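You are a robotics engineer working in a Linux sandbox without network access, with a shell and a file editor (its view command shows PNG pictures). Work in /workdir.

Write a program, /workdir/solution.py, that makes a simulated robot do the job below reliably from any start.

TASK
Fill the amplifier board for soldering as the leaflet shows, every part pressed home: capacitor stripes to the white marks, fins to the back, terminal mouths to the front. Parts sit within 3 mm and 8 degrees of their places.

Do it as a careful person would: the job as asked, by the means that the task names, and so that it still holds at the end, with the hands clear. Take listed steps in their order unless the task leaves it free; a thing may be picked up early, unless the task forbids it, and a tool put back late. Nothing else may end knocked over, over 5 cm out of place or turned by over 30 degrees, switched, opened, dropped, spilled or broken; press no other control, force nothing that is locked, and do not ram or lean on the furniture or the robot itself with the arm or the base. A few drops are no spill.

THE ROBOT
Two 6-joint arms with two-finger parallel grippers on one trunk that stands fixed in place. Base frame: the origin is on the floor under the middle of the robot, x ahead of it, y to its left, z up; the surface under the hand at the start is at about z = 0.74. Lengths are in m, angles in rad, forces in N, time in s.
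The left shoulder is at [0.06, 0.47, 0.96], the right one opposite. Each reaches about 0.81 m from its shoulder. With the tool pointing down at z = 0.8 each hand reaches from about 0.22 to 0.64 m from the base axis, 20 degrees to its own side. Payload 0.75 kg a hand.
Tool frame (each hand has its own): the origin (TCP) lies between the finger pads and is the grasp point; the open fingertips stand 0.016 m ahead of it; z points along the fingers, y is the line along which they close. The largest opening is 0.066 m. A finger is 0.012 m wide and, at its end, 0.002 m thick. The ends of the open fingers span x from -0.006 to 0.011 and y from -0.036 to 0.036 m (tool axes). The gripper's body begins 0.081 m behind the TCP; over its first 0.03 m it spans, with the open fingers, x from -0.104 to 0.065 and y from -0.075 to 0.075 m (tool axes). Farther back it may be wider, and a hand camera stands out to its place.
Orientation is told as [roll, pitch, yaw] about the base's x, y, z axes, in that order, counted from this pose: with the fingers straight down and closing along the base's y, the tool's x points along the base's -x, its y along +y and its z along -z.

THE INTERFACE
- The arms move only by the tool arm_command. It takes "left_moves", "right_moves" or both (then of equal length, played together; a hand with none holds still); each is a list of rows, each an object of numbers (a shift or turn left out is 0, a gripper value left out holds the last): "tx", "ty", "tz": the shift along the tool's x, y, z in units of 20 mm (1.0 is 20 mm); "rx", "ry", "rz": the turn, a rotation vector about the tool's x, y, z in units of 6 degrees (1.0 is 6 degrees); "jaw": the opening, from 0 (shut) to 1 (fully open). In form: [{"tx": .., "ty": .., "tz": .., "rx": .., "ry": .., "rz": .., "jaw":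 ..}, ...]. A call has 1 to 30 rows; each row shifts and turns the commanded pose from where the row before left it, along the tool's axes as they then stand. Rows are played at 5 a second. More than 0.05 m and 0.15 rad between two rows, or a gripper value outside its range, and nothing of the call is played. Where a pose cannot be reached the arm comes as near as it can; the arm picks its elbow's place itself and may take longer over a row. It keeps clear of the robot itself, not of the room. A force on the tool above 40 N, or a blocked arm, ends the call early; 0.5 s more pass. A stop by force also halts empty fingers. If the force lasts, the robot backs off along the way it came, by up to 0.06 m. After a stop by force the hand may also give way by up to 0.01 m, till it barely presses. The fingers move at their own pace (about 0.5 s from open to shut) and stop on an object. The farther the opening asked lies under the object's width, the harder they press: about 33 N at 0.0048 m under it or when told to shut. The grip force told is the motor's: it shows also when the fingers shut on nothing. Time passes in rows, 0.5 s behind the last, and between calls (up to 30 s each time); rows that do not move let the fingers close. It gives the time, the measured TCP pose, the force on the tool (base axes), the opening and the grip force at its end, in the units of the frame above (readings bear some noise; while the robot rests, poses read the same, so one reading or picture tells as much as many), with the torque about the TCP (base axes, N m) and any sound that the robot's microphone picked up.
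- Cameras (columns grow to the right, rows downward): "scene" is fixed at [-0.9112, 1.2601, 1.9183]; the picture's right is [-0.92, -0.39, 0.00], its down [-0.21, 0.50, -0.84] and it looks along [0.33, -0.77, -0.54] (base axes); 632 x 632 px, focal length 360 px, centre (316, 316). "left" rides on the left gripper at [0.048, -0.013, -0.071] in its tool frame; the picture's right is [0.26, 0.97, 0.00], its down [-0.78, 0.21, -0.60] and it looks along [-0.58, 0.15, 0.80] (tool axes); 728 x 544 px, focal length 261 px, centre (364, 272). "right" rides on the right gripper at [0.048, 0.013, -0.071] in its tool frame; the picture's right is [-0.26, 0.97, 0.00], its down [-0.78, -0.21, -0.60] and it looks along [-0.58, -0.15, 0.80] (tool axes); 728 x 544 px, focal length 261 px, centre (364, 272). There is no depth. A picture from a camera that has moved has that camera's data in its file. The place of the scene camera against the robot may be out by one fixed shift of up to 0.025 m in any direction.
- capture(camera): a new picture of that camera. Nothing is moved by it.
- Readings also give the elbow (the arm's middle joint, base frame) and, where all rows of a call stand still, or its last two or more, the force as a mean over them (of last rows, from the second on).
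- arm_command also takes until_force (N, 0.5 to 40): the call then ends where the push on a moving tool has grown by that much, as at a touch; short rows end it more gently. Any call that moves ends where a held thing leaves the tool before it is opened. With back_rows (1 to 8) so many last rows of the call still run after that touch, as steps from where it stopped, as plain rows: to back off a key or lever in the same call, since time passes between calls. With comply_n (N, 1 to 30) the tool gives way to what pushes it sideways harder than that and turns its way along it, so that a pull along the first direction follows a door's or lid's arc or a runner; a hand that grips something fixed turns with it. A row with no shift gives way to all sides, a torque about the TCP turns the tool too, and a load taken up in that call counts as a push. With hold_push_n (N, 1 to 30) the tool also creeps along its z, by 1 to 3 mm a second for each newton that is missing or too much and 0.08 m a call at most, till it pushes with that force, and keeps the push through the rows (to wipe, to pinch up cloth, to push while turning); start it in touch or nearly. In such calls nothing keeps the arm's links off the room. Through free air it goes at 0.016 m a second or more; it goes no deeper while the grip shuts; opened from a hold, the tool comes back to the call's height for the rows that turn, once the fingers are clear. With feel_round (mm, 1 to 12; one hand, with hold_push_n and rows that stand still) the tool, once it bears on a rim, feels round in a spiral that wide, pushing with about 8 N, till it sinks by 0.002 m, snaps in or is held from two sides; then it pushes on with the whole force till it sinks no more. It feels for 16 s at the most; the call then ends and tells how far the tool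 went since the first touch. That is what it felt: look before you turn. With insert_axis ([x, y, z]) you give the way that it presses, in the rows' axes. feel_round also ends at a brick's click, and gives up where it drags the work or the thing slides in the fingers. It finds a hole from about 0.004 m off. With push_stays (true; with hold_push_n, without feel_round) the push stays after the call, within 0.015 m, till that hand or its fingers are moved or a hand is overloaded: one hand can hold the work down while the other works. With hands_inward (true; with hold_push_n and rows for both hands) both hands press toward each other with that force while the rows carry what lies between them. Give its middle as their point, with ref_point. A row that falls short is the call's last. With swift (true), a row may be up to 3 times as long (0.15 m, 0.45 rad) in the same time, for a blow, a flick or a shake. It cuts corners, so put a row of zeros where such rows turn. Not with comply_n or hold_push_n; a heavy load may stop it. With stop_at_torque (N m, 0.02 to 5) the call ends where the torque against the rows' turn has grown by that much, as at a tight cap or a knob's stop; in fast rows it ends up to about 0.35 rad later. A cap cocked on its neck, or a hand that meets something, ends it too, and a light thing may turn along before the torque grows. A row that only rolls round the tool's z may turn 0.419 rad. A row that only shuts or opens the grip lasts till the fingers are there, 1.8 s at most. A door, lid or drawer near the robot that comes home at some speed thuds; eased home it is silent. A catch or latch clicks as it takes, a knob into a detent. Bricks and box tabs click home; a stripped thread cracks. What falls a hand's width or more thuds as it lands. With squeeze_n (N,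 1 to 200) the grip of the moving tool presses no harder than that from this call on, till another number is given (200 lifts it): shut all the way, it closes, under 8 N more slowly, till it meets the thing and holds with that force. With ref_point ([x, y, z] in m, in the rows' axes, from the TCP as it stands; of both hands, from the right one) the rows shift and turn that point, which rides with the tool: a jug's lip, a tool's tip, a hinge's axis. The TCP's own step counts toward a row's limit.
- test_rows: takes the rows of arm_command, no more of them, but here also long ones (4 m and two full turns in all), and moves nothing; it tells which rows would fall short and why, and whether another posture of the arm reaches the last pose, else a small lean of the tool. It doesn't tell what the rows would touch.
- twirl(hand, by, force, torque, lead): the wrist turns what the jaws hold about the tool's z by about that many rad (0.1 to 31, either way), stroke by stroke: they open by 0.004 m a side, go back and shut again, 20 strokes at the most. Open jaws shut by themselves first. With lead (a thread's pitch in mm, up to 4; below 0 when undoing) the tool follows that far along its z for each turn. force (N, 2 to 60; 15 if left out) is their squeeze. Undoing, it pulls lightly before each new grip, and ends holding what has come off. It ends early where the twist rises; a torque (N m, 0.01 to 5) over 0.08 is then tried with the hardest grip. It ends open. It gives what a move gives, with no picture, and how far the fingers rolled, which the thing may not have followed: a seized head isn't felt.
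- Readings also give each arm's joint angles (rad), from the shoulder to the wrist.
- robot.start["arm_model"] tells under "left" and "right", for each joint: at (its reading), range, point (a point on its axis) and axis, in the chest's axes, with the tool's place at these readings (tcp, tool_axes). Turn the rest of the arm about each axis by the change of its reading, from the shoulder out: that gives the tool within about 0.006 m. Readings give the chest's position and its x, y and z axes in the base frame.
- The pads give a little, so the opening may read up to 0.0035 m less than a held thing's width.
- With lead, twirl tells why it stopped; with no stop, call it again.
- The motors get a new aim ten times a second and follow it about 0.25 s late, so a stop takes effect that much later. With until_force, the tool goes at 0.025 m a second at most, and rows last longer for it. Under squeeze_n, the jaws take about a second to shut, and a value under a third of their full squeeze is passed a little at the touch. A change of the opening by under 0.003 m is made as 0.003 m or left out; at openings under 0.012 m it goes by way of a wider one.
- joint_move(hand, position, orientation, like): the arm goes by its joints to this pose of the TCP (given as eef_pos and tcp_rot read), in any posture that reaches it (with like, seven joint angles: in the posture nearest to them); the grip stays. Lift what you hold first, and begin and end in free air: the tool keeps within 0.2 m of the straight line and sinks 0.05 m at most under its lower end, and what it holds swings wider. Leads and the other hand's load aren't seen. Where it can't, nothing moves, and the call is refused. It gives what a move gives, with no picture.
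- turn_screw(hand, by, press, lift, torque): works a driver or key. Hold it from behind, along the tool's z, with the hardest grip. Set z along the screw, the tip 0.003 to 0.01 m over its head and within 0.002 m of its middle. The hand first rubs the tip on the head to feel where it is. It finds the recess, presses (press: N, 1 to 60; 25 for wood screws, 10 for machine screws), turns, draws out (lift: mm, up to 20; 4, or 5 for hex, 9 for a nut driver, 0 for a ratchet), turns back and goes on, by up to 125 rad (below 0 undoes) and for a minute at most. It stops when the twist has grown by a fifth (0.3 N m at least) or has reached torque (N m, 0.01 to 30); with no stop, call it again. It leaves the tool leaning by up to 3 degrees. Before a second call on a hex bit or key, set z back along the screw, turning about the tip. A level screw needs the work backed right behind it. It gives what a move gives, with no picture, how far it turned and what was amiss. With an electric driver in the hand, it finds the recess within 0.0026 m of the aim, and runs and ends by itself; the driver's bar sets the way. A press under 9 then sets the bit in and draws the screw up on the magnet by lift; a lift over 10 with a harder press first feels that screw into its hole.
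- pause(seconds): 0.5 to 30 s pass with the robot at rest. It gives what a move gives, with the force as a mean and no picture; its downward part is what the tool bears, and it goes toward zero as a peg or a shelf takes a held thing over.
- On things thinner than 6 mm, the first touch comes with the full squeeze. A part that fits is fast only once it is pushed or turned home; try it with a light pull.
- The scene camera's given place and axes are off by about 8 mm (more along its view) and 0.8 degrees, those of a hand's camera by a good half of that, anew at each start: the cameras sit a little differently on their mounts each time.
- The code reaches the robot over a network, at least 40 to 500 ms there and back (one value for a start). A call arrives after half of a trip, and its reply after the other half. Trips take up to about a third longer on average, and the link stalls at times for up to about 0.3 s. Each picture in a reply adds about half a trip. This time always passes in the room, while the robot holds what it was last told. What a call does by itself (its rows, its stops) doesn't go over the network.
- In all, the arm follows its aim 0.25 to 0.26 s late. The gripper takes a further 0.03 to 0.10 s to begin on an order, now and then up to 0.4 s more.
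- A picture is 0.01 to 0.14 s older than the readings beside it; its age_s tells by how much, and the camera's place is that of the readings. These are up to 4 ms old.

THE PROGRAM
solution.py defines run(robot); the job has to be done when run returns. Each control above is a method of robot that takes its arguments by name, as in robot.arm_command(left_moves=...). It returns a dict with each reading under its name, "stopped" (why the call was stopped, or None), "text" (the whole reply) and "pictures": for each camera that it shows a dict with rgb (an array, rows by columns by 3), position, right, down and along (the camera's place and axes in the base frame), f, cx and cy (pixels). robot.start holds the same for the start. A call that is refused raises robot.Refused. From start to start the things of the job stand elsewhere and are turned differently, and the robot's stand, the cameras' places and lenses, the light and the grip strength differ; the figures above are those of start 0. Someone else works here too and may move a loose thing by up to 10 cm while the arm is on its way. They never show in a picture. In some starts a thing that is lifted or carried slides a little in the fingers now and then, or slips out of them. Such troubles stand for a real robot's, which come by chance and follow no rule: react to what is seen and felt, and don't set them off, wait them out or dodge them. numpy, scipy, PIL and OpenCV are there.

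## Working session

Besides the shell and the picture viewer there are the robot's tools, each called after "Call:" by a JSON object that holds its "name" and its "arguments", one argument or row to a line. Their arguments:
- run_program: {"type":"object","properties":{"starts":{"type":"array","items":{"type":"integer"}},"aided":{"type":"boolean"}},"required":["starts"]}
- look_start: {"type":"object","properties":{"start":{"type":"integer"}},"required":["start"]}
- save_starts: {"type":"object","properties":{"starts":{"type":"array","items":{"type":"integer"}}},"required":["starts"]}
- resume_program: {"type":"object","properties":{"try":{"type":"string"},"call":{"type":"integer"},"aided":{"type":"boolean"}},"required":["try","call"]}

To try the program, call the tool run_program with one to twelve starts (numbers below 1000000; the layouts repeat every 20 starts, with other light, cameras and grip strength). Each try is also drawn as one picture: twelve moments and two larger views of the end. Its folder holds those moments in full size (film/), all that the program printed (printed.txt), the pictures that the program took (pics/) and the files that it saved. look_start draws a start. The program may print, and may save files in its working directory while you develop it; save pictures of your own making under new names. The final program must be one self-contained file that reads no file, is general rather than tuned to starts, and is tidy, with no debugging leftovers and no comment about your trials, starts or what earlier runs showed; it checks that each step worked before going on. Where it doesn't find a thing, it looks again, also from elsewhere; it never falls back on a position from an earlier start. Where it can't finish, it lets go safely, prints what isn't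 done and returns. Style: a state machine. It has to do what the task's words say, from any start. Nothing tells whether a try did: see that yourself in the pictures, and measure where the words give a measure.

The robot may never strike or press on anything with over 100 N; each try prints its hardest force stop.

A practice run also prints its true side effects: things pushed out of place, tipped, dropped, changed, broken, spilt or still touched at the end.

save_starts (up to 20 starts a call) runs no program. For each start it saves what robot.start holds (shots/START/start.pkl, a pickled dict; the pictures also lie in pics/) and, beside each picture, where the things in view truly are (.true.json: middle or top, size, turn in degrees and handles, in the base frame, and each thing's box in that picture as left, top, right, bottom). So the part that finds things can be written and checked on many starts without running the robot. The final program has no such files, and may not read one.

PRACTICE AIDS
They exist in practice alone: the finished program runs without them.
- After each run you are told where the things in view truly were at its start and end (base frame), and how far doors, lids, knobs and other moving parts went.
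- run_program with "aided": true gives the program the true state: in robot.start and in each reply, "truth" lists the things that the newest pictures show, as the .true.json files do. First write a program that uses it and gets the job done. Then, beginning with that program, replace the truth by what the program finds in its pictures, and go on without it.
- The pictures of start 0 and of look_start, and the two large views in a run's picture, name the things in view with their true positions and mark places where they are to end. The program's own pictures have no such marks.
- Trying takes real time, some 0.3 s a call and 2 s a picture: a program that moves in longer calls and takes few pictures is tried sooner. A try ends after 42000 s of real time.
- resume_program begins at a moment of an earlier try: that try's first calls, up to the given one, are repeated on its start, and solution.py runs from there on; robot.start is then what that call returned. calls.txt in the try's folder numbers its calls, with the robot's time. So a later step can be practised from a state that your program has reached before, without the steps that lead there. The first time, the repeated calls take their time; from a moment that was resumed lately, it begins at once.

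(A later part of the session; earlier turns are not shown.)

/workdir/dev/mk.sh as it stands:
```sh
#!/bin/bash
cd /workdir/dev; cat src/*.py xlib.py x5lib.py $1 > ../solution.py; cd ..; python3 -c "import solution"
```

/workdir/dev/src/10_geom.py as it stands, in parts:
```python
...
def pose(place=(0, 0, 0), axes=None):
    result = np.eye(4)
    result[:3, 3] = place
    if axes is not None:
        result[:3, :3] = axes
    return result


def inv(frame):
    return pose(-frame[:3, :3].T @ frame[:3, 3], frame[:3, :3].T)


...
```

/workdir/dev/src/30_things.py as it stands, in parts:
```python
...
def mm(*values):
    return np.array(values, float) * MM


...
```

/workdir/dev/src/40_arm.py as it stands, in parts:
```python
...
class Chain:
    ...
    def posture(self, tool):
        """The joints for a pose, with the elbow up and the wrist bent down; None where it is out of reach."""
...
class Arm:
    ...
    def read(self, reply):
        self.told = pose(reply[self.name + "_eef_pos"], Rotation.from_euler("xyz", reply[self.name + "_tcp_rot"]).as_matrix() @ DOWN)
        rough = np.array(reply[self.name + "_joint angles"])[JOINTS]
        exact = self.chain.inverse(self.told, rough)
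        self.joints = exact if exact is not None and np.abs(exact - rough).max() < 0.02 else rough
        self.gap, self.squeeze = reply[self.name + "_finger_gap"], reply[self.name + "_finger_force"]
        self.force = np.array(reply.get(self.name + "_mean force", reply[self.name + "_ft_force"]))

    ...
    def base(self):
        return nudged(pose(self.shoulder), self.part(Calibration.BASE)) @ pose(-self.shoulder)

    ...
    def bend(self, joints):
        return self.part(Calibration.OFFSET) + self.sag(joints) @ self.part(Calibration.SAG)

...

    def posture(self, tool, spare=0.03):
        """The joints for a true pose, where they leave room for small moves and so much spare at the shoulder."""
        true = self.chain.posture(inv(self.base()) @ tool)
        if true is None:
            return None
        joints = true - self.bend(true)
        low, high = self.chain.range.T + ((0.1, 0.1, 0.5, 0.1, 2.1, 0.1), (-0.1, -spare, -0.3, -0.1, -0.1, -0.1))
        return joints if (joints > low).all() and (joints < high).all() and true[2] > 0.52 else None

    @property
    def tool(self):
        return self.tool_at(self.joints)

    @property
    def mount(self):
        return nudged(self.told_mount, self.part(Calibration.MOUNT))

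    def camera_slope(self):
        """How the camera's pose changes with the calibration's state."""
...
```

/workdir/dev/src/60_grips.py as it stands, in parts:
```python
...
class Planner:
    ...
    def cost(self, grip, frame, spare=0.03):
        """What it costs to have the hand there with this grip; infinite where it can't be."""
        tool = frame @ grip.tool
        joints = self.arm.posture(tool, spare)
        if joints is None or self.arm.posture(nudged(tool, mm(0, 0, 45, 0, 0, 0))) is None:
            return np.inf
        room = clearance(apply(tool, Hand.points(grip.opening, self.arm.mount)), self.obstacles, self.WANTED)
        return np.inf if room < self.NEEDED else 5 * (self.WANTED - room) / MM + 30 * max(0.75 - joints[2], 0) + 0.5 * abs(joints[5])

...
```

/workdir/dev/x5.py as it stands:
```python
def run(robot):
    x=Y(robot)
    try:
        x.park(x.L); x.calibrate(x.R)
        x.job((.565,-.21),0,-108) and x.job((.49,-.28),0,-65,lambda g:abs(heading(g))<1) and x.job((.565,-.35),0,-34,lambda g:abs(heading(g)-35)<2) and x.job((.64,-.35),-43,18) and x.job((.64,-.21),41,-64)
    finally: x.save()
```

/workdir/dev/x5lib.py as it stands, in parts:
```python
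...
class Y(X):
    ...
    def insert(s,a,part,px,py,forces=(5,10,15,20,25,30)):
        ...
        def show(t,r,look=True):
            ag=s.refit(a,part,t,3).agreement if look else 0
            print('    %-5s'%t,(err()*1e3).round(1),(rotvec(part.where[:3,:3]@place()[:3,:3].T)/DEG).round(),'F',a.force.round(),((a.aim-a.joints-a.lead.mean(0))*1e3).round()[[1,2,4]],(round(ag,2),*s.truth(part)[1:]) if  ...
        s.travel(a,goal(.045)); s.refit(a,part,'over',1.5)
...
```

Call:
{"name": "run_program", "arguments": {
  "starts": [2],
  "aided": true
}}

```text
start 2: the program crashed; ended at 58 s after 56 calls; force stops 0; side effects: ab res2 is still touched; picture: runs/015_start2/film.png
truly, at the start (base frame, m): big capacitor middle [0.64, 0.21, 0.782], turned -90.0 degrees; big capacitor middle [0.64, 0.35, 0.782], turned 90.0 degrees; medium capacitor middle [0.565, 0.21, 0.777], turned -90.0 degrees; medium capacitor middle [0.64, -0.35, 0.777], turned -90.0 degrees; slim capacitor middle [0.49, 0.28, 0.773], turned 90.0 degrees; cement resistor middle [0.49, 0.21, 0.774], turned -90.0 degrees; cement resistor middle [0.565, 0.28, 0.774], turned -90.0 degrees; copper coil middle [0.565, 0.35, 0.772], turned -90.0 degrees; copper coil middle [0.565, -0.21, 0.772], turned -90.0 degrees; finned transistor middle [0.645, 0.28, 0.777], turned -90.0 degrees; finned transistor middle [0.645, -0.21, 0.777], turned -90.0 degrees; speaker relay middle [0.64, -0.28, 0.774], turned 90.0 degrees; bridge rectifier middle [0.49, 0.35, 0.772], turned -90.0 degrees; terminal block middle [0.49, -0.21, 0.771], turned -90.0 degrees; terminal block middle [0.565, -0.28, 0.771], turned 90.0 degrees; cartridge fuse middle [0.459, -0.045, 0.764], turned -90.0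 degrees
truly, at the end (base frame, m): big capacitor middle [0.64, 0.21, 0.782], turned -90.0 degrees; big capacitor middle [0.64, 0.35, 0.782], turned 90.0 degrees; medium capacitor middle [0.565, 0.21, 0.777], turned -90.0 degrees; medium capacitor middle [0.64, -0.35, 0.777], turned -90.0 degrees; slim capacitor middle [0.49, 0.28, 0.773], turned 90.0 degrees; slim capacitor middle [0.49, -0.35, 0.773], turned -90.0 degrees; cement resistor middle [0.49, 0.21, 0.774], turned -90.0 degrees; cement resistor middle [0.565, 0.28, 0.774], turned -90.0 degrees; cement resistor middle [0.489, -0.28, 0.826], turned -88.0 degrees; cement resistor middle [0.565, -0.35, 0.774], turned -90.0 degrees; copper coil middle [0.565, 0.35, 0.772], turned -90.0 degrees; copper coil middle [0.574, -0.109, 0.8], turned -90.0 degrees; finned transistor middle [0.645, 0.28, 0.777], turned -90.0 degrees; speaker relay middle [0.64, -0.28, 0.774], turned 90.0 degrees; bridge rectifier middle [0.49, 0.35, 0.772], turned -90.0 degrees; terminal block middle [0.49, -0.21, 0.771], turned -90.0 degrees
coil 0 -108 right heading 30 lean 12 h 13 w 18 17
  seen 0.67 [ 0.42  0.46 -0.05] [ 0.37 -0.33  0.  ]
  pick [0.2, 0.6, 0.4] 1 gap 0.0164 33.2 fit 0.58 [-0.56 -0.1   0.57] [-0.9   0.27 -0.01] (-90.0, 0)
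    land  [ 0.1 -0.1  6.4] [ 0. -0.  0.] F [0. 1. 2.] [23. -6.  6.]  
    F5    [-0.2 -0.7  3.7] [-0.  0.  0.] F [4. 4. 7.] [28.  9. 13.] (np.float64(0.61), -90.0, 2, [0.789, 0.818]) 
    F10   [-0.2 -0.2  2.5] [0. 0. 0.] F [ 4.  3. 12.] [40. 26. 12.] (np.float64(0.63), -90.0, 2, [0.788, 0.817]) 
    F15   [-0.6 -1.4 -0.2] [-1. -2. -0.] F [ 9.  6. 14.] [51. 27. 23.] (np.float64(0.58), -90.0, 5, [0.785, 0.815]) ['heard: snap']
  end ([0.573, -0.109, 0.8], -90.0, 3, [0.785, 0.814]) [ 0.57 -0.11  0.79]
resistor 0 -65 right heading -0 lean 24 h 13 w 14 34
  seen 0.5 [ 0.88 -0.37  0.16] [ 0.16 -0.48  0.63]
  pick [-0.2, 0.1, 2.4] 6 gap 0.0127 33.1 fit 0.47 [ 0.16  0.17 -0.2 ] [-0.31 -0.45  0.9 ] (-88.0, 1)
Traceback (most recent call last):
  File "solution.py", line 1121, in run
    x.job((.565,-.21),0,-108) and x.job((.49,-.28),0,-65,lambda g:abs(heading(g))<1) and x.job((.565,-.35),0,-34,lambda g:abs(heading(g)-35)<2) and x.job((.64,-.35),-43,18) and x.job((.64,-.21),41,-64)
                                  ~~~~~^^^^^^^^^^^^^^^^^^^^^^^^^^^^^^^^^^^^^^^^^^^^^
  File "solution.py", line 1114, in job
    print(part.kind.name,px,py,a.name,desc(g),round(c)); s.pick(a,part,g); return s.insert(a,part,px,py)
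                                                                                  ~~~~~~~~^^^^^^^^^^^^^^
  File "solution.py", line 1089, in insert
    s.travel(a,goal(.045)); s.refit(a,part,'over',1.5)
    ~~~~~~~~^^^^^^^^^^^^^^
  File "solution.py", line 1045, in travel
    goal=s.solve(arm,T); part=s.held(arm); pts=Hand.points(max(arm.gap,(jaw or 0)*.066),arm.mount)
  File "solution.py", line 1042, in solve
    q=arm.posture(T,0.0); assert q is not None,('reach',T[:3,3]); return q
                                 ^^^^^^^^^^^^^
AssertionError: ('reach', array([ 0.57, -0.06,  0.86]))
```

```bash
cd /workdir/dev; python3 - <<'E'
p='src/40_arm.py'; s=open(p).read()
a=s.index('    def posture(self, tool, spare=0.03):'); b=s.index('    @property\n    def tool(self)')
s=s[:a]+'''    def posture(self, tool, spare=None):
        """The joints for a true pose. With a spare for the shoulder, only such as leave room for corrections."""
        true = self.chain.posture(inv(self.base()) @ tool)
        if true is None:
            return None
        joints = true - self.bend(true)
        room = ((0, 0, 0.28, 0, 1.9, 0), (0, 0, 0, 0, 0, 0)) if spare is None else ((0.1, 0.1, 0.5, 0.1, 2.1, 0.1), (-0.1, -spare, -0.3, -0.1, -0.1, -0.1))
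        low, high = self.chain.range.T + room
        return joints if (joints > low).all() and (joints < high).all() and (spare is None or true[2] > 0.56) else None

'''+s[b:]
open(p,'w').write(s)
p='src/60_grips.py'; s=open(p).read()
s=s.replace("mm(0, 0, 45, 0, 0, 0))) is None","mm(0, 0, 45, 0, 0, 0)), 0.0) is None"); open(p,'w').write(s)
p='x5lib.py'; s=open(p).read()
s=s.replace("arm.posture(T,0.0)","arm.posture(T)").replace("(round(ag,2),","(round(float(ag),2),"); open(p,'w').write(s)
E
./mk.sh x5.py
```

```text
(no output)
```

Call:
{"name": "run_program", "arguments": {
  "starts": [2],
  "aided": true
}}

```text
start 2: the program ran to its end; ended at 200 s after 215 calls; force stops 0; side effects: none; picture: runs/016_start2/film.png
truly, at the start (base frame, m): big capacitor middle [0.64, 0.21, 0.782], turned -90.0 degrees; big capacitor middle [0.64, 0.35, 0.782], turned 90.0 degrees; medium capacitor middle [0.565, 0.21, 0.777], turned -90.0 degrees; medium capacitor middle [0.64, -0.35, 0.777], turned -90.0 degrees; slim capacitor middle [0.49, 0.28, 0.773], turned 90.0 degrees; cement resistor middle [0.49, 0.21, 0.774], turned -90.0 degrees; cement resistor middle [0.565, 0.28, 0.774], turned -90.0 degrees; copper coil middle [0.565, 0.35, 0.772], turned -90.0 degrees; copper coil middle [0.565, -0.21, 0.772], turned -90.0 degrees; finned transistor middle [0.645, 0.28, 0.777], turned -90.0 degrees; finned transistor middle [0.645, -0.21, 0.777], turned -90.0 degrees; speaker relay middle [0.64, -0.28, 0.774], turned 90.0 degrees; bridge rectifier middle [0.49, 0.35, 0.772], turned -90.0 degrees; terminal block middle [0.49, -0.21, 0.771], turned -90.0 degrees; terminal block middle [0.565, -0.28, 0.771], turned 90.0 degrees; cartridge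 fuse middle [0.459, -0.045, 0.764], turned -90.0 degrees
truly, at the end (base frame, m): big capacitor middle [0.64, 0.21, 0.782], turned -90.0 degrees; big capacitor middle [0.64, 0.35, 0.782], turned 90.0 degrees; medium capacitor middle [0.565, 0.21, 0.777], turned -90.0 degrees; medium capacitor middle [0.529, 0.015, 0.807], turned -90.0 degrees; slim capacitor middle [0.49, 0.28, 0.773], turned 90.0 degrees; cement resistor middle [0.49, 0.21, 0.774], turned -90.0 degrees; cement resistor middle [0.565, 0.28, 0.774], turned -90.0 degrees; cement resistor middle [0.572, -0.067, 0.802], turned -90.0 degrees; cement resistor middle [0.572, -0.036, 0.802], turned -90.0 degrees; copper coil middle [0.565, 0.35, 0.772], turned -90.0 degrees; copper coil middle [0.572, -0.109, 0.799], turned -90.0 degrees; finned transistor middle [0.645, 0.28, 0.777], turned -90.0 degrees; finned transistor middle [0.692, -0.086, 0.76], turned -144.0 degrees; speaker relay middle [0.64, -0.28, 0.774], turned 90.0 degrees; bridge rectifier middle [0.49, 0.35, 0.772], turned -90.0 degrees; terminal block middle [0.49, -0.21, 0.771], turned -90.0 degrees
[ 4.  3. 13.] [41. 27. 20.] (0.71, -91.0, 0, [0.79, 0.823]) 
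    F15   [0.6 0.3 0.5] [ 3. -6.  1.] F [ 6.  4. 16.] [48. 37. 27.] (0.67, -90.0, 5, [0.785, 0.819]) ['heard: snap']
  end ([0.573, -0.035, 0.802], -90.0, 3, [0.785, 0.819]) [ 0.57 -0.03  0.79]
medium capacitor -43 18 right heading 50 lean 27 h 13 w 18 31
  seen 0.66 [ 0.18  0.44 -0.05] [ 0.07 -0.1  -0.5 ]
  pick [0.1, 0.3, -0.5] 2 gap 0.0164 33.1 fit 0.71 [-0.01 -0.05  0.09] [0.14 0.17 0.1 ] (-90.0, 0)
    land  [-0.2  1.3  6.3] [ 0. -0.  0.] F [-0. -1.  2.] [19.  1.  5.]  
    land  [-0.1  0.5  6.4] [0. 0. 0.] F [0. 0. 1.] [16. 11. -7.]  
    F5    [ 0.  -0.4  4.4] [-0. -1. -0.] F [0. 1. 6.] [27. 19. 14.] (0.68, -89.0, 2, [0.79, 0.83]) 
    F10   [-0.  -0.4  3.9] [-0. -2. -0.] F [ 3.  4. 11.] [45. 26. 26.] (0.66, -90.0, 3, [0.789, 0.829]) 
    F15   [ 0.  -0.1  2.3] [ 2. -4. -1.] F [ 7.  8. 16.] [58. 32. 42.] (0.67, -90.0, 6, [0.787, 0.828]) 
    F20   [-0.9 -2.3  1.5] [ 2. -6. -1.] F [ 6.  7. 20.] [76. 35. 50.] (0.5, -89.0, 10, [0.786, 0.828]) 
    F25   [-2.5 -4.5 -0.8] [ 1. -5. -0.] F [ 8.  8. 20.] [95. 30. 66.] (0.28, -89.0, 11, [0.785, 0.828]) 
  end ([0.529, 0.014, 0.807], -90.0, 7, [0.787, 0.828]) [0.53 0.02 0.79]
transistor 41 -64 right heading -0 lean 39 h 13 w 24 48
  seen 0.59 [ 0.9  -1.28  0.55] [-0.33  0.11  0.12]
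  pick [-0.2, -0.4, -1.7] 6 gap 0.0229 33.2 fit 0.53 [-0.33 -0.12  0.51] [ 0.37 -0.7   0.3 ] (-90.0, 0)
    land  [1.1 1.7 6.6] [ 0. -0.  0.] F [-0.  0.  3.] [13. 16. -1.]  
    land  [ 0.8 -1.2  6.6] [-0. -0. -0.] F [-8. -7.  3.] [ 21. -12.   2.]  
    land  [-0.3 -1.   6.2] [-1.  0. -0.] F [-6. -6.  4.] [ 15.  14. -13.]  
    F5    [-0.8 -0.7  5. ] [0. 2. 1.] F [ 3. -2.  9.] [35. 10. 15.] (0.57, -90.0, 2, [0.79, 0.829]) 
    F10   [-1.4 -0.2  3.6] [ 3.  3. -1.] F [ 6. -2. 15.] [50. 33. 24.] (0.53, -92.0, 3, [0.788, 0.828]) 
    F15   [-8.1  0.4  1.4] [ 6. 13. -2.] F [12. -5. 18.] [68. 40. 31.] (0.43, -91.0, 7, [0.786, 0.828]) 
    F20   [-17.1   2.4   1.2] [12. 19. -6.] F [-6. -4. -1.] [ 21. -13.   9.] (0.22, -89.0, 13, [0.785, 0.83]) ['stops so far: 1', 'stopped in row 2 (right hand): the arm was blocked (hand on something outside); the commanded pose is now the measured one']
    land  [-1.  -0.1  4.5] [-0. -0.  0.] F [-4. -5.  2.] [ 23. -20.  12.]  ['stops so far: 1']
    F5    [-3.2  0.7  0. ] [ 1.  1. -0.] F [ 4.  1. 10.] [34. 10. 14.] (0.24, -90.0, 3, [0.791, 0.831]) ['stops so far: 1']
  end ([0.692, -0.086, 0.76], -144.0, 90, [0.752, 0.768]) [ 0.61 -0.06  0.79]
```

```bash
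cd /workdir; cat runs/016*/printed.txt | cut -c1-170
```

```text
coil 0 -108 right heading 30 lean 12 h 13 w 18 17
  seen 0.64 [ 0.56  0.75 -0.06] [ 0.22 -0.45 -0.  ]
  pick [-0.1, -0.6, 0.4] 1 gap 0.0164 33.1 fit 0.73 [-0.35 -0.08  0.75] [-0.58  1.19 -0.05] (-90.0, 0)
    land  [0.9 0.  5.4] [ 0. -0.  0.] F [0. 0. 2.] [19. -3. 10.]  
    F5    [ 0.  -0.8  3.8] [-1.  2.  0.] F [-1. -1.  7.] [25. 18.  5.] (0.59, -90.0, 0, [0.79, 0.818]) 
    F10   [-0.2 -0.5  1.5] [-1.  1.  0.] F [ 2.  0. 11.] [38. 23. 16.] (0.65, -90.0, 1, [0.787, 0.816]) 
    F15   [-0.7 -1.7 -0.5] [-3. -0. -0.] F [10.  5. 15.] [49. 31. 22.] (0.57, -90.0, 3, [0.785, 0.814]) ['heard: snap']
  end ([0.573, -0.108, 0.799], -90.0, 2, [0.785, 0.814]) [ 0.57 -0.11  0.79]
resistor 0 -65 right heading -0 lean 24 h 13 w 14 34
  seen 0.47 [ 0.84 -0.36  0.18] [ 0.25 -0.6  -0.19]
  pick [0.4, 0.4, -1.4] 6 gap 0.0127 33.0 fit 0.62 [ 0.06 -0.1   0.14] [0.23 0.32 0.3 ] (-89.0, 1)
    land  [ 3.4 -2.9  6.6] [-1. -1. -1.] F [6. 6. 2.] [-19.  23. -15.]  
    land  [-0.4 -1.   5.7] [-0.  0. -0.] F [-6. -6.  3.] [ 11.  14. -13.]  
    F5    [ 0.4 -0.4  4.3] [ 0. -1. -1.] F [-4. -6.  7.] [ 15.  35. -18.] (0.64, -91.0, 2, [0.79, 0.823]) 
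    F10   [ 0.2 -0.4  2.5] [ 1.  1. -1.] F [ 2. -1. 14.] [35. 38.  2.] (0.68, -92.0, 2, [0.788, 0.822]) 
    F15   [ 0.1  0.  -0.6] [ 3.  2. -2.] F [ 3. -2. 15.] [50. 39. 18.] (0.73, -93.0, 3, [0.785, 0.819]) ['heard: snap']
  end ([0.573, -0.066, 0.802], -90.0, 2, [0.785, 0.819]) [ 0.57 -0.06  0.79]
resistor 0 -34 right heading 36 lean 24 h 21 w 17 61
  seen 0.67 [0.43 0.69 0.07] [-0.02 -0.68 -0.02]
  pick [-0.3, 0.4, -1.3] 3 gap 0.0158 33.0 fit 0.7 [ 0.08  0.15 -0.06] [-0.4  -0.02  0.43] (-90.0, 0)
    land  [ 0.3 -2.3  6.5] [-0. -0.  0.] F [-8. -7.  2.] [18.  1. -7.]  
    land  [0.9 0.7 8.1] [ 0. -0.  0.] F [2. 1. 1.] [19.  3.  2.]  
    F5    [-0.  -0.1  5. ] [-0. -1. -0.] F [ 0. -1.  4.] [22. 20.  8.] (0.66, -91.0, 0, [0.79, 0.823]) 
    F10   [ 0.2 -0.3  4.7] [ 0. -1. -0.] F [ 4.  3. 13.] [41. 27. 20.] (0.71, -91.0, 0, [0.79, 0.823]) 
    F15   [0.6 0.3 0.5] [ 3. -6.  1.] F [ 6.  4. 16.] [48. 37. 27.] (0.67, -90.0, 5, [0.785, 0.819]) ['heard: snap']
  end ([0.573, -0.035, 0.802], -90.0, 3, [0.785, 0.819]) [ 0.57 -0.03  0.79]
medium capacitor -43 18 right heading 50 lean 27 h 13 w 18 31
  seen 0.66 [ 0.18  0.44 -0.05] [ 0.07 -0.1  -0.5 ]
  pick [0.1, 0.3, -0.5] 2 gap 0.0164 33.1 fit 0.71 [-0.01 -0.05  0.09] [0.14 0.17 0.1 ] (-90.0, 0)
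    land  [-0.2  1.3  6.3] [ 0. -0.  0.] F [-0. -1.  2.] [19.  1.  5.]  
    land  [-0.1  0.5  6.4] [0. 0. 0.] F [0. 0. 1.] [16. 11. -7.]  
    F5    [ 0.  -0.4  4.4] [-0. -1. -0.] F [0. 1. 6.] [27. 19. 14.] (0.68, -89.0, 2, [0.79, 0.83]) 
    F10   [-0.  -0.4  3.9] [-0. -2. -0.] F [ 3.  4. 11.] [45. 26. 26.] (0.66, -90.0, 3, [0.789, 0.829]) 
    F15   [ 0.  -0.1  2.3] [ 2. -4. -1.] F [ 7.  8. 16.] [58. 32. 42.] (0.67, -90.0, 6, [0.787, 0.828]) 
    F20   [-0.9 -2.3  1.5] [ 2. -6. -1.] F [ 6.  7. 20.] [76. 35. 50.] (0.5, -89.0, 10, [0.786, 0.828]) 
    F25   [-2.5 -4.5 -0.8] [ 1. -5. -0.] F [ 8.  8. 20.] [95. 30. 66.] (0.28, -89.0, 11, [0.785, 0.828]) 
  end ([0.529, 0.014, 0.807], -90.0, 7, [0.787, 0.828]) [0.53 0.02 0.79]
transistor 41 -64 right heading -0 lean 39 h 13 w 24 48
  seen 0.59 [ 0.9  -1.28  0.55] [-0.33  0.11  0.12]
  pick [-0.2, -0.4, -1.7] 6 gap 0.0229 33.2 fit 0.53 [-0.33 -0.12  0.51] [ 0.37 -0.7   0.3 ] (-90.0, 0)
    land  [1.1 1.7 6.6] [ 0. -0.  0.] F [-0.  0.  3.] [13. 16. -1.]  
    land  [ 0.8 -1.2  6.6] [-0. -0. -0.] F [-8. -7.  3.] [ 21. -12.   2.]  
    land  [-0.3 -1.   6.2] [-1.  0. -0.] F [-6. -6.  4.] [ 15.  14. -13.]  
    F5    [-0.8 -0.7  5. ] [0. 2. 1.] F [ 3. -2.  9.] [35. 10. 15.] (0.57, -90.0, 2, [0.79, 0.829]) 
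    F10   [-1.4 -0.2  3.6] [ 3.  3. -1.] F [ 6. -2. 15.] [50. 33. 24.] (0.53, -92.0, 3, [0.788, 0.828]) 
    F15   [-8.1  0.4  1.4] [ 6. 13. -2.] F [12. -5. 18.] [68. 40. 31.] (0.43, -91.0, 7, [0.786, 0.828]) 
    F20   [-17.1   2.4   1.2] [12. 19. -6.] F [-6. -4. -1.] [ 21. -13.   9.] (0.22, -89.0, 13, [0.785, 0.83]) ['stops so far: 1', 'stopped in row 2 (right hand): the arm 
    land  [-1.  -0.1  4.5] [-0. -0.  0.] F [-4. -5.  2.] [ 23. -20.  12.]  ['stops so far: 1']
    F5    [-3.2  0.7  0. ] [ 1.  1. -0.] F [ 4.  1. 10.] [34. 10. 14.] (0.24, -90.0, 3, [0.791, 0.831]) ['stops so far: 1']
  end ([0.692, -0.086, 0.76], -144.0, 90, [0.752, 0.768]) [ 0.61 -0.06  0.79]
```

```bash
cd /workdir/dev && ls -la . src && cat mk.sh && cat src/00_head.py src/10_geom.py src/20_edges.py
```

```text
.:
total 1496
drwxr-xr-x 3 agent agent    4096 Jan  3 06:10 .
drwxr-xr-x 7 agent agent    4096 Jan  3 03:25 ..
-rw-r--r-- 1 agent agent    3966 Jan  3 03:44 ba1.py
-rw-r--r-- 1 agent agent    1125 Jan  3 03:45 ba2.py
-rw-r--r-- 1 agent agent    1675 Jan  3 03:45 ba3.py
-rw-r--r-- 1 agent agent    1721 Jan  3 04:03 ba4.py
-rw-r--r-- 1 agent agent     566 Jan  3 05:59 cl.py
-rw-r--r-- 1 agent agent     939 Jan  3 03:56 core.py
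-rw-r--r-- 1 agent agent     783 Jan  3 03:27 e1.py
-rw-r--r-- 1 agent agent    1226 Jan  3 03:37 e2.py
-rw-r--r-- 1 agent agent    1002 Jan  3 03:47 e3.py
-rw-r--r-- 1 agent agent     891 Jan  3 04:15 e4.py
-rw-r--r-- 1 agent agent    2101 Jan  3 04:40 em1.py
-rw-r--r-- 1 agent agent    7062 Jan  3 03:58 fing.pkl
-rw-r--r-- 1 agent agent    2540 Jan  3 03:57 fing.py
-rw-r--r-- 1 agent agent    3648 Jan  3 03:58 fing2.py
-rw-r--r-- 1 agent agent    1050 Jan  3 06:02 hm.py
-rw-r--r-- 1 agent agent    1359 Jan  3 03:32 kin.py
-rw-r--r-- 1 agent agent    1019 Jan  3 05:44 kk.py
-rw-r--r-- 1 agent agent    2989 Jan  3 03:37 lib0.py
-rwxr-xr-x 1 agent agent     116 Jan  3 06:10 mk.sh
-rw-r--r-- 1 agent agent    1045 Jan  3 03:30 mont.py
-rw-r--r-- 1 agent agent   16772 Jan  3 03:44 obs1.pkl
-rw-r--r-- 1 agent agent   16772 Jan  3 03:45 obs2.pkl
-rw-r--r-- 1 agent agent 1272204 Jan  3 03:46 pcb_ortho.png
-rw-r--r-- 1 agent agent    1527 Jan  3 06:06 pl1.py
-rw-r--r-- 1 agent agent    1350 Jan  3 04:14 plot.py
-rw-r--r-- 1 agent agent    4719 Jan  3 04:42 pm0.py
-rw-r--r-- 1 agent agent    3995 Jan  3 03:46 poses1.pkl
-rw-r--r-- 1 agent agent    1445 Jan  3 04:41 pv.py
drwxr-xr-x 2 agent agent    4096 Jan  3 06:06 src
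-rw-r--r-- 1 agent agent     877 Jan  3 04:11 st1.py
-rw-r--r-- 1 agent agent     827 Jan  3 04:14 st2.py
-rw-r--r-- 1 agent agent     868 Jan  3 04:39 st3.py
-rw-r--r-- 1 agent agent     754 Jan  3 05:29 st4.py
-rw-r--r-- 1 agent agent     516 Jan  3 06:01 st5.py
-rw-r--r-- 1 agent agent     742 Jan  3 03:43 vis0.py
-rw-r--r-- 1 agent agent   18284 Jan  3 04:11 wm.pkl
-rw-r--r-- 1 agent agent    5366 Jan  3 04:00 wm0.py
-rw-r--r-- 1 agent agent    1528 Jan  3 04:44 x1.py
-rw-r--r-- 1 agent agent    1272 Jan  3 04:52 x2.py
-rw-r--r-- 1 agent agent    1343 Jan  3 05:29 x3.py
-rw-r--r-- 1 agent agent    1238 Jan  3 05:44 x4.py
-rw-r--r-- 1 agent agent     306 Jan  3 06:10 x5.py
-rw-r--r-- 1 agent agent    5712 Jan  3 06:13 x5lib.py
-rw-r--r-- 1 agent agent    5161 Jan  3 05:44 xlib.py
-rw-r--r-- 1 agent agent    1377 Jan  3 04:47 xv.py

src:
total 72
drwxr-xr-x 2 agent agent  4096 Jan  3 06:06 .
drwxr-xr-x 3 agent agent  4096 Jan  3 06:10 ..
-rw-r--r-- 1 agent agent   192 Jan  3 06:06 00_head.py
-rw-r--r-- 1 agent agent  1282 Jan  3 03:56 10_geom.py
-rw-r--r-- 1 agent agent 14628 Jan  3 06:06 20_edges.py
-rw-r--r-- 1 agent agent 10660 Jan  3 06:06 30_things.py
-rw-r--r-- 1 agent agent 12924 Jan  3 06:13 40_arm.py
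-rw-r--r-- 1 agent agent  4845 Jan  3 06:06 50_sight.py
-rw-r--r-- 1 agent agent  3134 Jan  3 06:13 60_grips.py
#!/bin/bash
cd /workdir/dev; cat src/*.py xlib.py x5lib.py $1 > ../solution.py; cd ..; python3 -c "import solution"
"""Fill the amplifier board as the leaflet shows."""
import cv2
import numpy as np
from scipy import ndimage
from scipy.spatial import ConvexHull
from scipy.spatial.transform import Rotation

# ---------------------------------------------------------------- geometry

MM = 0.001
DEG = np.pi / 180
EX, EY, EZ = np.eye(3)


def rot(vector):
    return cv2.Rodrigues(np.asarray(vector, float))[0]


def rotvec(matrix):
    return Rotation.from_matrix(matrix).as_rotvec()


def pose(place=(0, 0, 0), axes=None):
    result = np.eye(4)
    result[:3, 3] = place
    if axes is not None:
        result[:3, :3] = axes
    return result


def inv(frame):
    return pose(-frame[:3, :3].T @ frame[:3, 3], frame[:3, :3].T)


def apply(frame, points):
    return np.asarray(points, float) @ frame[:3, :3].T + frame[:3, 3]


def nudged(frame, step):
    """The frame shifted by step[:3] and turned about its origin by step[3:], in the parent's axes."""
    return pose(frame[:3, 3] + step[:3], rot(step[3:]) @ frame[:3, :3])


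def difference(frame, other):
    """The step that nudges other into frame."""
    return np.r_[frame[:3, 3] - other[:3, 3], rotvec(frame[:3, :3] @ other[:3, :3].T)]


def spread(shift, turn):
    """A covariance for a pose from the standard deviations of its shift and turn."""
    return np.diag(np.r_[np.ones(3) * shift, np.ones(3) * turn] ** 2)


def unit(vector):
    return vector / np.maximum(np.linalg.norm(vector, axis=-1, keepdims=True), 1e-12)


# ---------------------------------------------------------------- fitting shapes to pictures

STEP, LINE, ANY = 0, 1, 2      # an edge that is brighter inside, a thin bright line, any change of colour


class View:
    """A picture with the pose of its camera and a mask of the pixels that may be used."""

    def __init__(self, picture, camera):
        self.rgb = picture["rgb"].astype(np.float32)
        self.f = picture["f"]
        self.centre = np.array([picture["cx"], picture["cy"]]) - 0.5
        self.camera = camera
        self.free = np.ones(self.rgb.shape[:2], bool)

    def project(self, points):
        local = apply(inv(self.camera), points)
        depth = np.maximum(local[..., 2:], 1e-4)
        return self.centre + self.f * local[..., :2] / depth, local[..., 2]

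    def usable(self, points, margin=3):
        pixels, depth = self.project(points)
        height, width = self.free.shape
        inside = (depth > 0.01) & (pixels > margin).all(-1) & (pixels < (width - 1 - margin, height - 1 - margin)).all(-1)
        index = np.rint(pixels * inside[..., None]).astype(int)
        return inside & self.free[index[..., 1], index[..., 0]]

    def colours(self, pixels):
        grid = pixels.astype(np.float32).reshape(len(pixels), -1, 2)
        return cv2.remap(self.rgb, grid, None, cv2.INTER_LINEAR, borderMode=cv2.BORDER_REPLICATE).reshape(pixels.shape[:-1] + (3,))


def edge_points(points, along, inward, kind, mix=(1, 1, 1)):
    """Rows of: point, direction, inner side, colour mix that shows the edge, kind."""
    rows = np.empty((len(points), 13))
    rows[:, 0:3], rows[:, 3:6], rows[:, 6:9], rows[:, 9:12], rows[:, 12] = points, along, inward, unit(np.array(mix, float)), kind
    return rows


def segment(start, end, inward, kind, mix=(1, 1, 1), pitch=1.5 * MM):
    start, end = np.array(start, float), np.array(end, float)
    count = max(1, int(round(np.linalg.norm(end - start) / pitch)) - 1)
    share = (np.arange(count) + 1) / (count + 1)
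    return edge_points(start + share[:, None] * (end - start), unit(end - start), inward, kind, mix)


def arc(centre, radius, kind, mix=(1, 1, 1), span=(0, 2 * np.pi), pitch=1.5 * MM):
    count = max(4, int(radius * (span[1] - span[0]) / pitch))
    angle = span[0] + (np.arange(count) + 0.5) / count * (span[1] - span[0])
    outward = np.c_[np.cos(angle), np.sin(angle), np.zeros(count)]
    return edge_points(centre + radius * outward, np.cross(EZ, outward), -outward, kind, mix)


def rectangle(centre, size, kind, mix=(1, 1, 1), pitch=1.5 * MM):
    a, b = EX * size[0] / 2, EY * size[1] / 2
    return np.vstack([segment(centre + p - q, centre + p + q, -unit(p), kind, mix, pitch)
                      for p, q in ((a, b), (-a, b), (b, a), (-b, a))])


def carried(frame, edges):
    result = edges.copy()
    result[:, 0:3] = apply(frame, edges[:, 0:3])
    result[:, 3:6] = edges[:, 3:6] @ frame[:3, :3].T
    result[:, 6:9] = edges[:, 6:9] @ frame[:3, :3].T
    return result


class Box:
    """An upright box between two corners."""

    def __init__(self, low, high):
        self.low, self.high = np.minimum(low, high) * MM, np.maximum(low, high) * MM
        self.height = self.high[2]

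    def distance(self, points):
        beyond = np.maximum(self.low - points, points - self.high)
        return np.linalg.norm(np.maximum(beyond, 0), axis=1) + np.minimum(beyond.max(1), 0)

    def hides(self, eye, points, grow):
        ray = points - eye
        ray = np.where(np.abs(ray) < 1e-9, 1e-9, ray)
        a, b = (self.low - grow - eye) / ray, (self.high + grow - eye) / ray
        near, far = np.minimum(a, b).max(1), np.maximum(a, b).min(1)
        return (near < far) & (near < 1) & (far > 0)

    def edges(self, eye, kind=ANY, mix=(1, 1, 1), creases=True, pitch=1.5 * MM):
        rows, corner = [np.empty((0, 13))], (self.low, self.high)
        for along in range(3):
            i, j = (along + 1) % 3, (along + 2) % 3
            for si, sj in ((0, 0), (0, 1), (1, 0), (1, 1)):
                start = self.low.copy()
                start[i], start[j] = corner[si][i], corner[sj][j]
                end = start.copy()
                end[along] = self.high[along]
                facing = int((eye[i] > start[i]) == si) + int((eye[j] > start[j]) == sj)
                inward = np.eye(3)[i] * (1 - 2 * si) + np.eye(3)[j] * (1 - 2 * sj)
                if facing == 1:
                    rows.append(segment(start, end, inward, kind, mix, pitch))
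                elif facing == 2 and creases:
                    rows.append(segment(start, end, np.eye(3)[i] * (1 - 2 * si) - np.eye(3)[j] * (1 - 2 * sj), ANY, pitch=pitch))
        return np.vstack(rows)


class Rod:
    """An upright cylinder."""

    def __init__(self, radius, bottom, top, x=0.0, y=0.0):
        self.radius, self.bottom, self.top, self.axis = radius * MM, bottom * MM, top * MM, np.array([x, y, 0.0]) * MM
        self.height = self.top

    def distance(self, points):
        beyond = np.c_[np.hypot(*(points - self.axis)[:, :2].T) - self.radius, np.maximum(self.bottom - points[:, 2], points[:, 2] - self.top)]
        return np.linalg.norm(np.maximum(beyond, 0), axis=1) + np.minimum(beyond.max(1), 0)

    def hides(self, eye, points, grow):
        ray, start = points - eye, eye - self.axis
        a, b = (ray[:, :2] ** 2).sum(1) + 1e-12, ray[:, :2] @ start[:2]
        root = b * b - a * (start[:2] @ start[:2] - max(self.radius + grow, 0) ** 2)
        half = np.sqrt(np.maximum(root, 0))
        rise = np.where(np.abs(ray[:, 2]) < 1e-9, 1e-9, ray[:, 2])
        p, q = (self.bottom - grow - eye[2]) / rise, (self.top + grow - eye[2]) / rise
        near, far = np.maximum((-b - half) / a, np.minimum(p, q)), np.minimum((half - b) / a, np.maximum(p, q))
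        return (root > 0) & (near < far) & (near < 1) & (far > 0)

    def edges(self, eye, kind=ANY, mix=(1, 1, 1), creases=True, pitch=1.5 * MM):
        toward = eye - self.axis
        facing = np.arctan2(toward[1], toward[0])
        half = np.arccos(min(1.0, self.radius / np.linalg.norm(toward[:2])))
        near, far = (facing - half, facing + half), (facing + half, facing - half + 2 * np.pi)
        rows = []
        for side in near:
            outward = np.array([np.cos(side), np.sin(side), 0])
            foot = self.axis + self.radius * outward
            rows.append(segment(foot + self.bottom * EZ, foot + self.top * EZ, -outward, kind, mix, pitch))
        for height, up in ((self.top, 1), (self.bottom, -1)):
            centre = self.axis + height * EZ
            if (eye[2] - height) * up > 0:
                rows.append(arc(centre, self.radius, kind, mix, far, pitch))
                if creases:
                    rows.append(arc(centre, self.radius, ANY, span=near, pitch=pitch))
            else:
                rim = arc(centre, self.radius, kind, mix, near, pitch)
                rim[:, 6:9] = -up * EZ
                rows.append(rim)
        return np.vstack(rows)


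class Roll:
    """A cylinder that lies along y at some height."""

    def __init__(self, radius, start, end, height):
        self.rod, self.frame = Rod(radius, start, end), pose(height * MM * EZ, rot(-EX * np.pi / 2))
        self.back, self.height = inv(self.frame), (height + radius) * MM

    def distance(self, points):
        return self.rod.distance(apply(self.back, points))

    def hides(self, eye, points, grow):
        return self.rod.hides(apply(self.back, eye), apply(self.back, points), grow)

    def edges(self, eye, **style):
        return carried(self.frame, self.rod.edges(apply(self.back, eye), **style))


def unhidden(eye, points, bodies, grow):
    """Which points the eye sees past the bodies, which are pairs of a pose and a list of solids."""
    seen = np.ones(len(points), bool)
    for frame, solids in bodies:
        back = inv(frame)
        local_eye, local = apply(back, eye), apply(back, points)
        for solid in solids:
            seen &= ~solid.hides(local_eye, local, grow)
    return seen


class Profiles:
    """How strongly the picture shows each edge point's kind of edge, along the normal through that point."""
    FINE = 0.5      # pixels from one sample to the next

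    def __init__(self, view, edges, pivot, reach, thin=2.5):
        pixels, depth = view.project(edges[:, 0:3])
        tangent = unit(view.project(edges[:, 0:3] + 1e-4 * edges[:, 3:6])[0] - pixels)
        normal = np.c_[-tangent[:, 1], tangent[:, 0]]
        inner = view.project(edges[:, 0:3] + 1e-4 * edges[:, 6:9])[0] - pixels
        normal *= np.where((inner * normal).sum(1) < 0, -1, 1)[:, None]
        cell = np.c_[np.floor(pixels / thin), np.abs(normal[:, 0]) > 0.7]
        self.index = keep = np.sort(np.unique(cell, axis=0, return_index=True)[1])
        edges, pixels, depth, tangent, normal = edges[keep], pixels[keep], depth[keep], tangent[keep], normal[keep]
        self.edges, self.pixels, self.normal = edges, pixels, normal

        slope = np.c_[normal, -(normal * (pixels - view.centre)).sum(1) / view.f] * (view.f / depth)[:, None]
        slope = slope @ view.camera[:3, :3].T
        self.jacobian = np.c_[slope, np.cross(edges[:, 0:3] - pivot, slope)]

        self.half = int(reach / self.FINE)
        offsets = np.arange(-self.half - 8, self.half + 9) * self.FINE
        line = pixels[:, None] + offsets[None, :, None] * normal[:, None]
        colour = sum(view.colours(line + side * tangent[:, None]) for side in (-1, 0, 1)) / 3
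        gain = 130 / (40 + ndimage.maximum_filter1d(ndimage.uniform_filter1d(colour.max(2), 5, axis=1), 13, axis=1))
        mixed = (colour * edges[:, None, 9:12]).sum(2)
        step = 2 * ndimage.gaussian_filter1d(mixed, 1.6, axis=1, order=1)
        ridge = -5 * ndimage.gaussian_filter1d(mixed, 1.8, axis=1, order=2)
        change = 2 * np.linalg.norm(ndimage.gaussian_filter1d(colour, 1.6, axis=1, order=1), axis=2)
        kind = edges[:, 12:13]
        self.raw = np.where(kind == STEP, step, np.where(kind == LINE, ridge, change))[:, 8:-8]
        level = np.maximum(self.raw, 0) * np.minimum(gain[:, 8:-8], 1.5)
        self.strength = level ** 2 / (level ** 2 + 6.0 ** 2)
        middle = self.raw[:, 1:-1]
        self.peak = np.pad((middle > self.raw[:, :-2]) & (middle >= self.raw[:, 2:]), ((0, 0), (1, 1)))
        self.peak &= self.raw > 0.45 * ndimage.maximum_filter1d(self.raw, 9, axis=1)

    def score(self, steps, blur):
        """For each step of the shape, how well its edges then lie on edges of the picture."""
        peaks = self.strength * self.peak
        field = np.minimum(ndimage.gaussian_filter1d(peaks, blur / self.FINE, axis=1, mode="constant") * 2.5 * blur / self.FINE, 1)
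        field = np.pad(field - field.mean(1, keepdims=True), ((0, 0), (1, 1))).astype(np.float32)
        index = np.rint((self.jacobian / self.FINE).astype(np.float32) @ steps.T.astype(np.float32)).astype(np.int32)
        return np.take_along_axis(field, np.clip(index + self.half + 1, 0, 2 * self.half + 2), axis=1).sum(0)

    def match(self, step, width):
        """The offset of the edge that each point belongs to, and its weight."""
        expected = self.jacobian @ step
        offsets = np.arange(-self.half, self.half + 1) * self.FINE
        merit = self.strength * self.peak / (1 + ((offsets - expected[:, None]) / width) ** 2) ** 2
        best = np.clip(merit.argmax(1), 1, 2 * self.half - 1)
        rows = np.arange(len(best))
        a, b, c = (self.raw[rows, best + k] for k in (-1, 0, 1))
        found = offsets[best] + self.FINE * np.clip(0.5 * (a - c) / np.minimum(a - 2 * b + c, -1e-6), -0.5, 0.5)
        return found, self.strength[rows, best] * self.peak[rows, best] / (1 + ((found - expected) / width) ** 2) ** 2


class Fit:
    """A pose fitted to pictures, its covariance, the share of edge points that agree, and their number."""

    def __init__(self, frame, covariance, agreement=0.0, support=0.0):
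        self.frame, self.covariance, self.agreement, self.support = frame, covariance, agreement, support


def fit_pose(views, outline, prior, covariance, noise=0.6, start=None):
    """Fit a shape's pose. outline(view, frame) gives the edge points that the view would show of it."""
    random = np.random.default_rng(0)
    information = np.linalg.inv(covariance)
    frame = prior if start is None else start
    for stage, reach in enumerate((None, 7, 4, 3)):
        sets = [(view, outline(view, frame)) for view in views]
        sets = [(view, edges) for view, edges in sets if len(edges) > 3]
        if not sets:
            return Fit(prior, covariance)
        step, scatter = np.zeros(6), np.linalg.cholesky(covariance)
        if stage == 0:
            reach = max(np.percentile(np.linalg.norm(Profiles(view, edges[::5], frame[:3, 3], 1).jacobian @ scatter, axis=1), 70)
                        for view, edges in sets) * 3
            reach = float(np.clip(reach, 5, 45))
        profiles = [Profiles(view, edges, frame[:3, 3], reach, 2.5 if stage else 4.0) for view, edges in sets]
        offset = difference(frame, prior)
        if stage == 0:
            step = search(profiles, scatter, information, offset, reach, random)
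        for width in ((2.5, 1.5, 1.0, 1.0), (1.5, 1.0, 0.8), (1.0, 0.7, 0.7), (0.7, 0.7))[stage]:
            normal, pull, weights = information.copy(), -information @ offset, []
            for each in profiles:
                found, weight = each.match(step, width)
                normal += each.jacobian.T @ (each.jacobian * weight[:, None]) / noise ** 2
                pull += each.jacobian.T @ (found * weight) / noise ** 2
                weights.append(weight)
            step = np.linalg.solve(normal, pull)
        frame = nudged(frame, step)
        weights = np.concatenate(weights)
        result = Fit(frame, np.linalg.inv(normal), weights.mean(), weights.sum())
    return result


def search(profiles, scatter, information, offset, reach, random):
    """The best of many random steps, drawn ever closer around the best ones so far."""
    steps = np.vstack([np.zeros(6), random.standard_normal((1500, 6)) @ scatter.T])
    blur = reach / 7
    while True:
        merit = sum(each.score(steps, max(blur, 1.0)) for each in profiles)
        merit -= np.einsum("ij,jk,ik->i", steps + offset, information, steps + offset) * 0.5
        best = steps[np.argsort(-merit)[:25]]
        if blur < 0.8:
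            return best[0]
        blur *= 0.65
        shape = np.linalg.cholesky(0.3 * np.cov(best.T) + scatter @ scatter.T * (0.5 * blur / reach) ** 2)
        steps = np.vstack([best, np.repeat(best, 30, axis=0) + random.standard_normal((750, 6)) @ shape.T])
```

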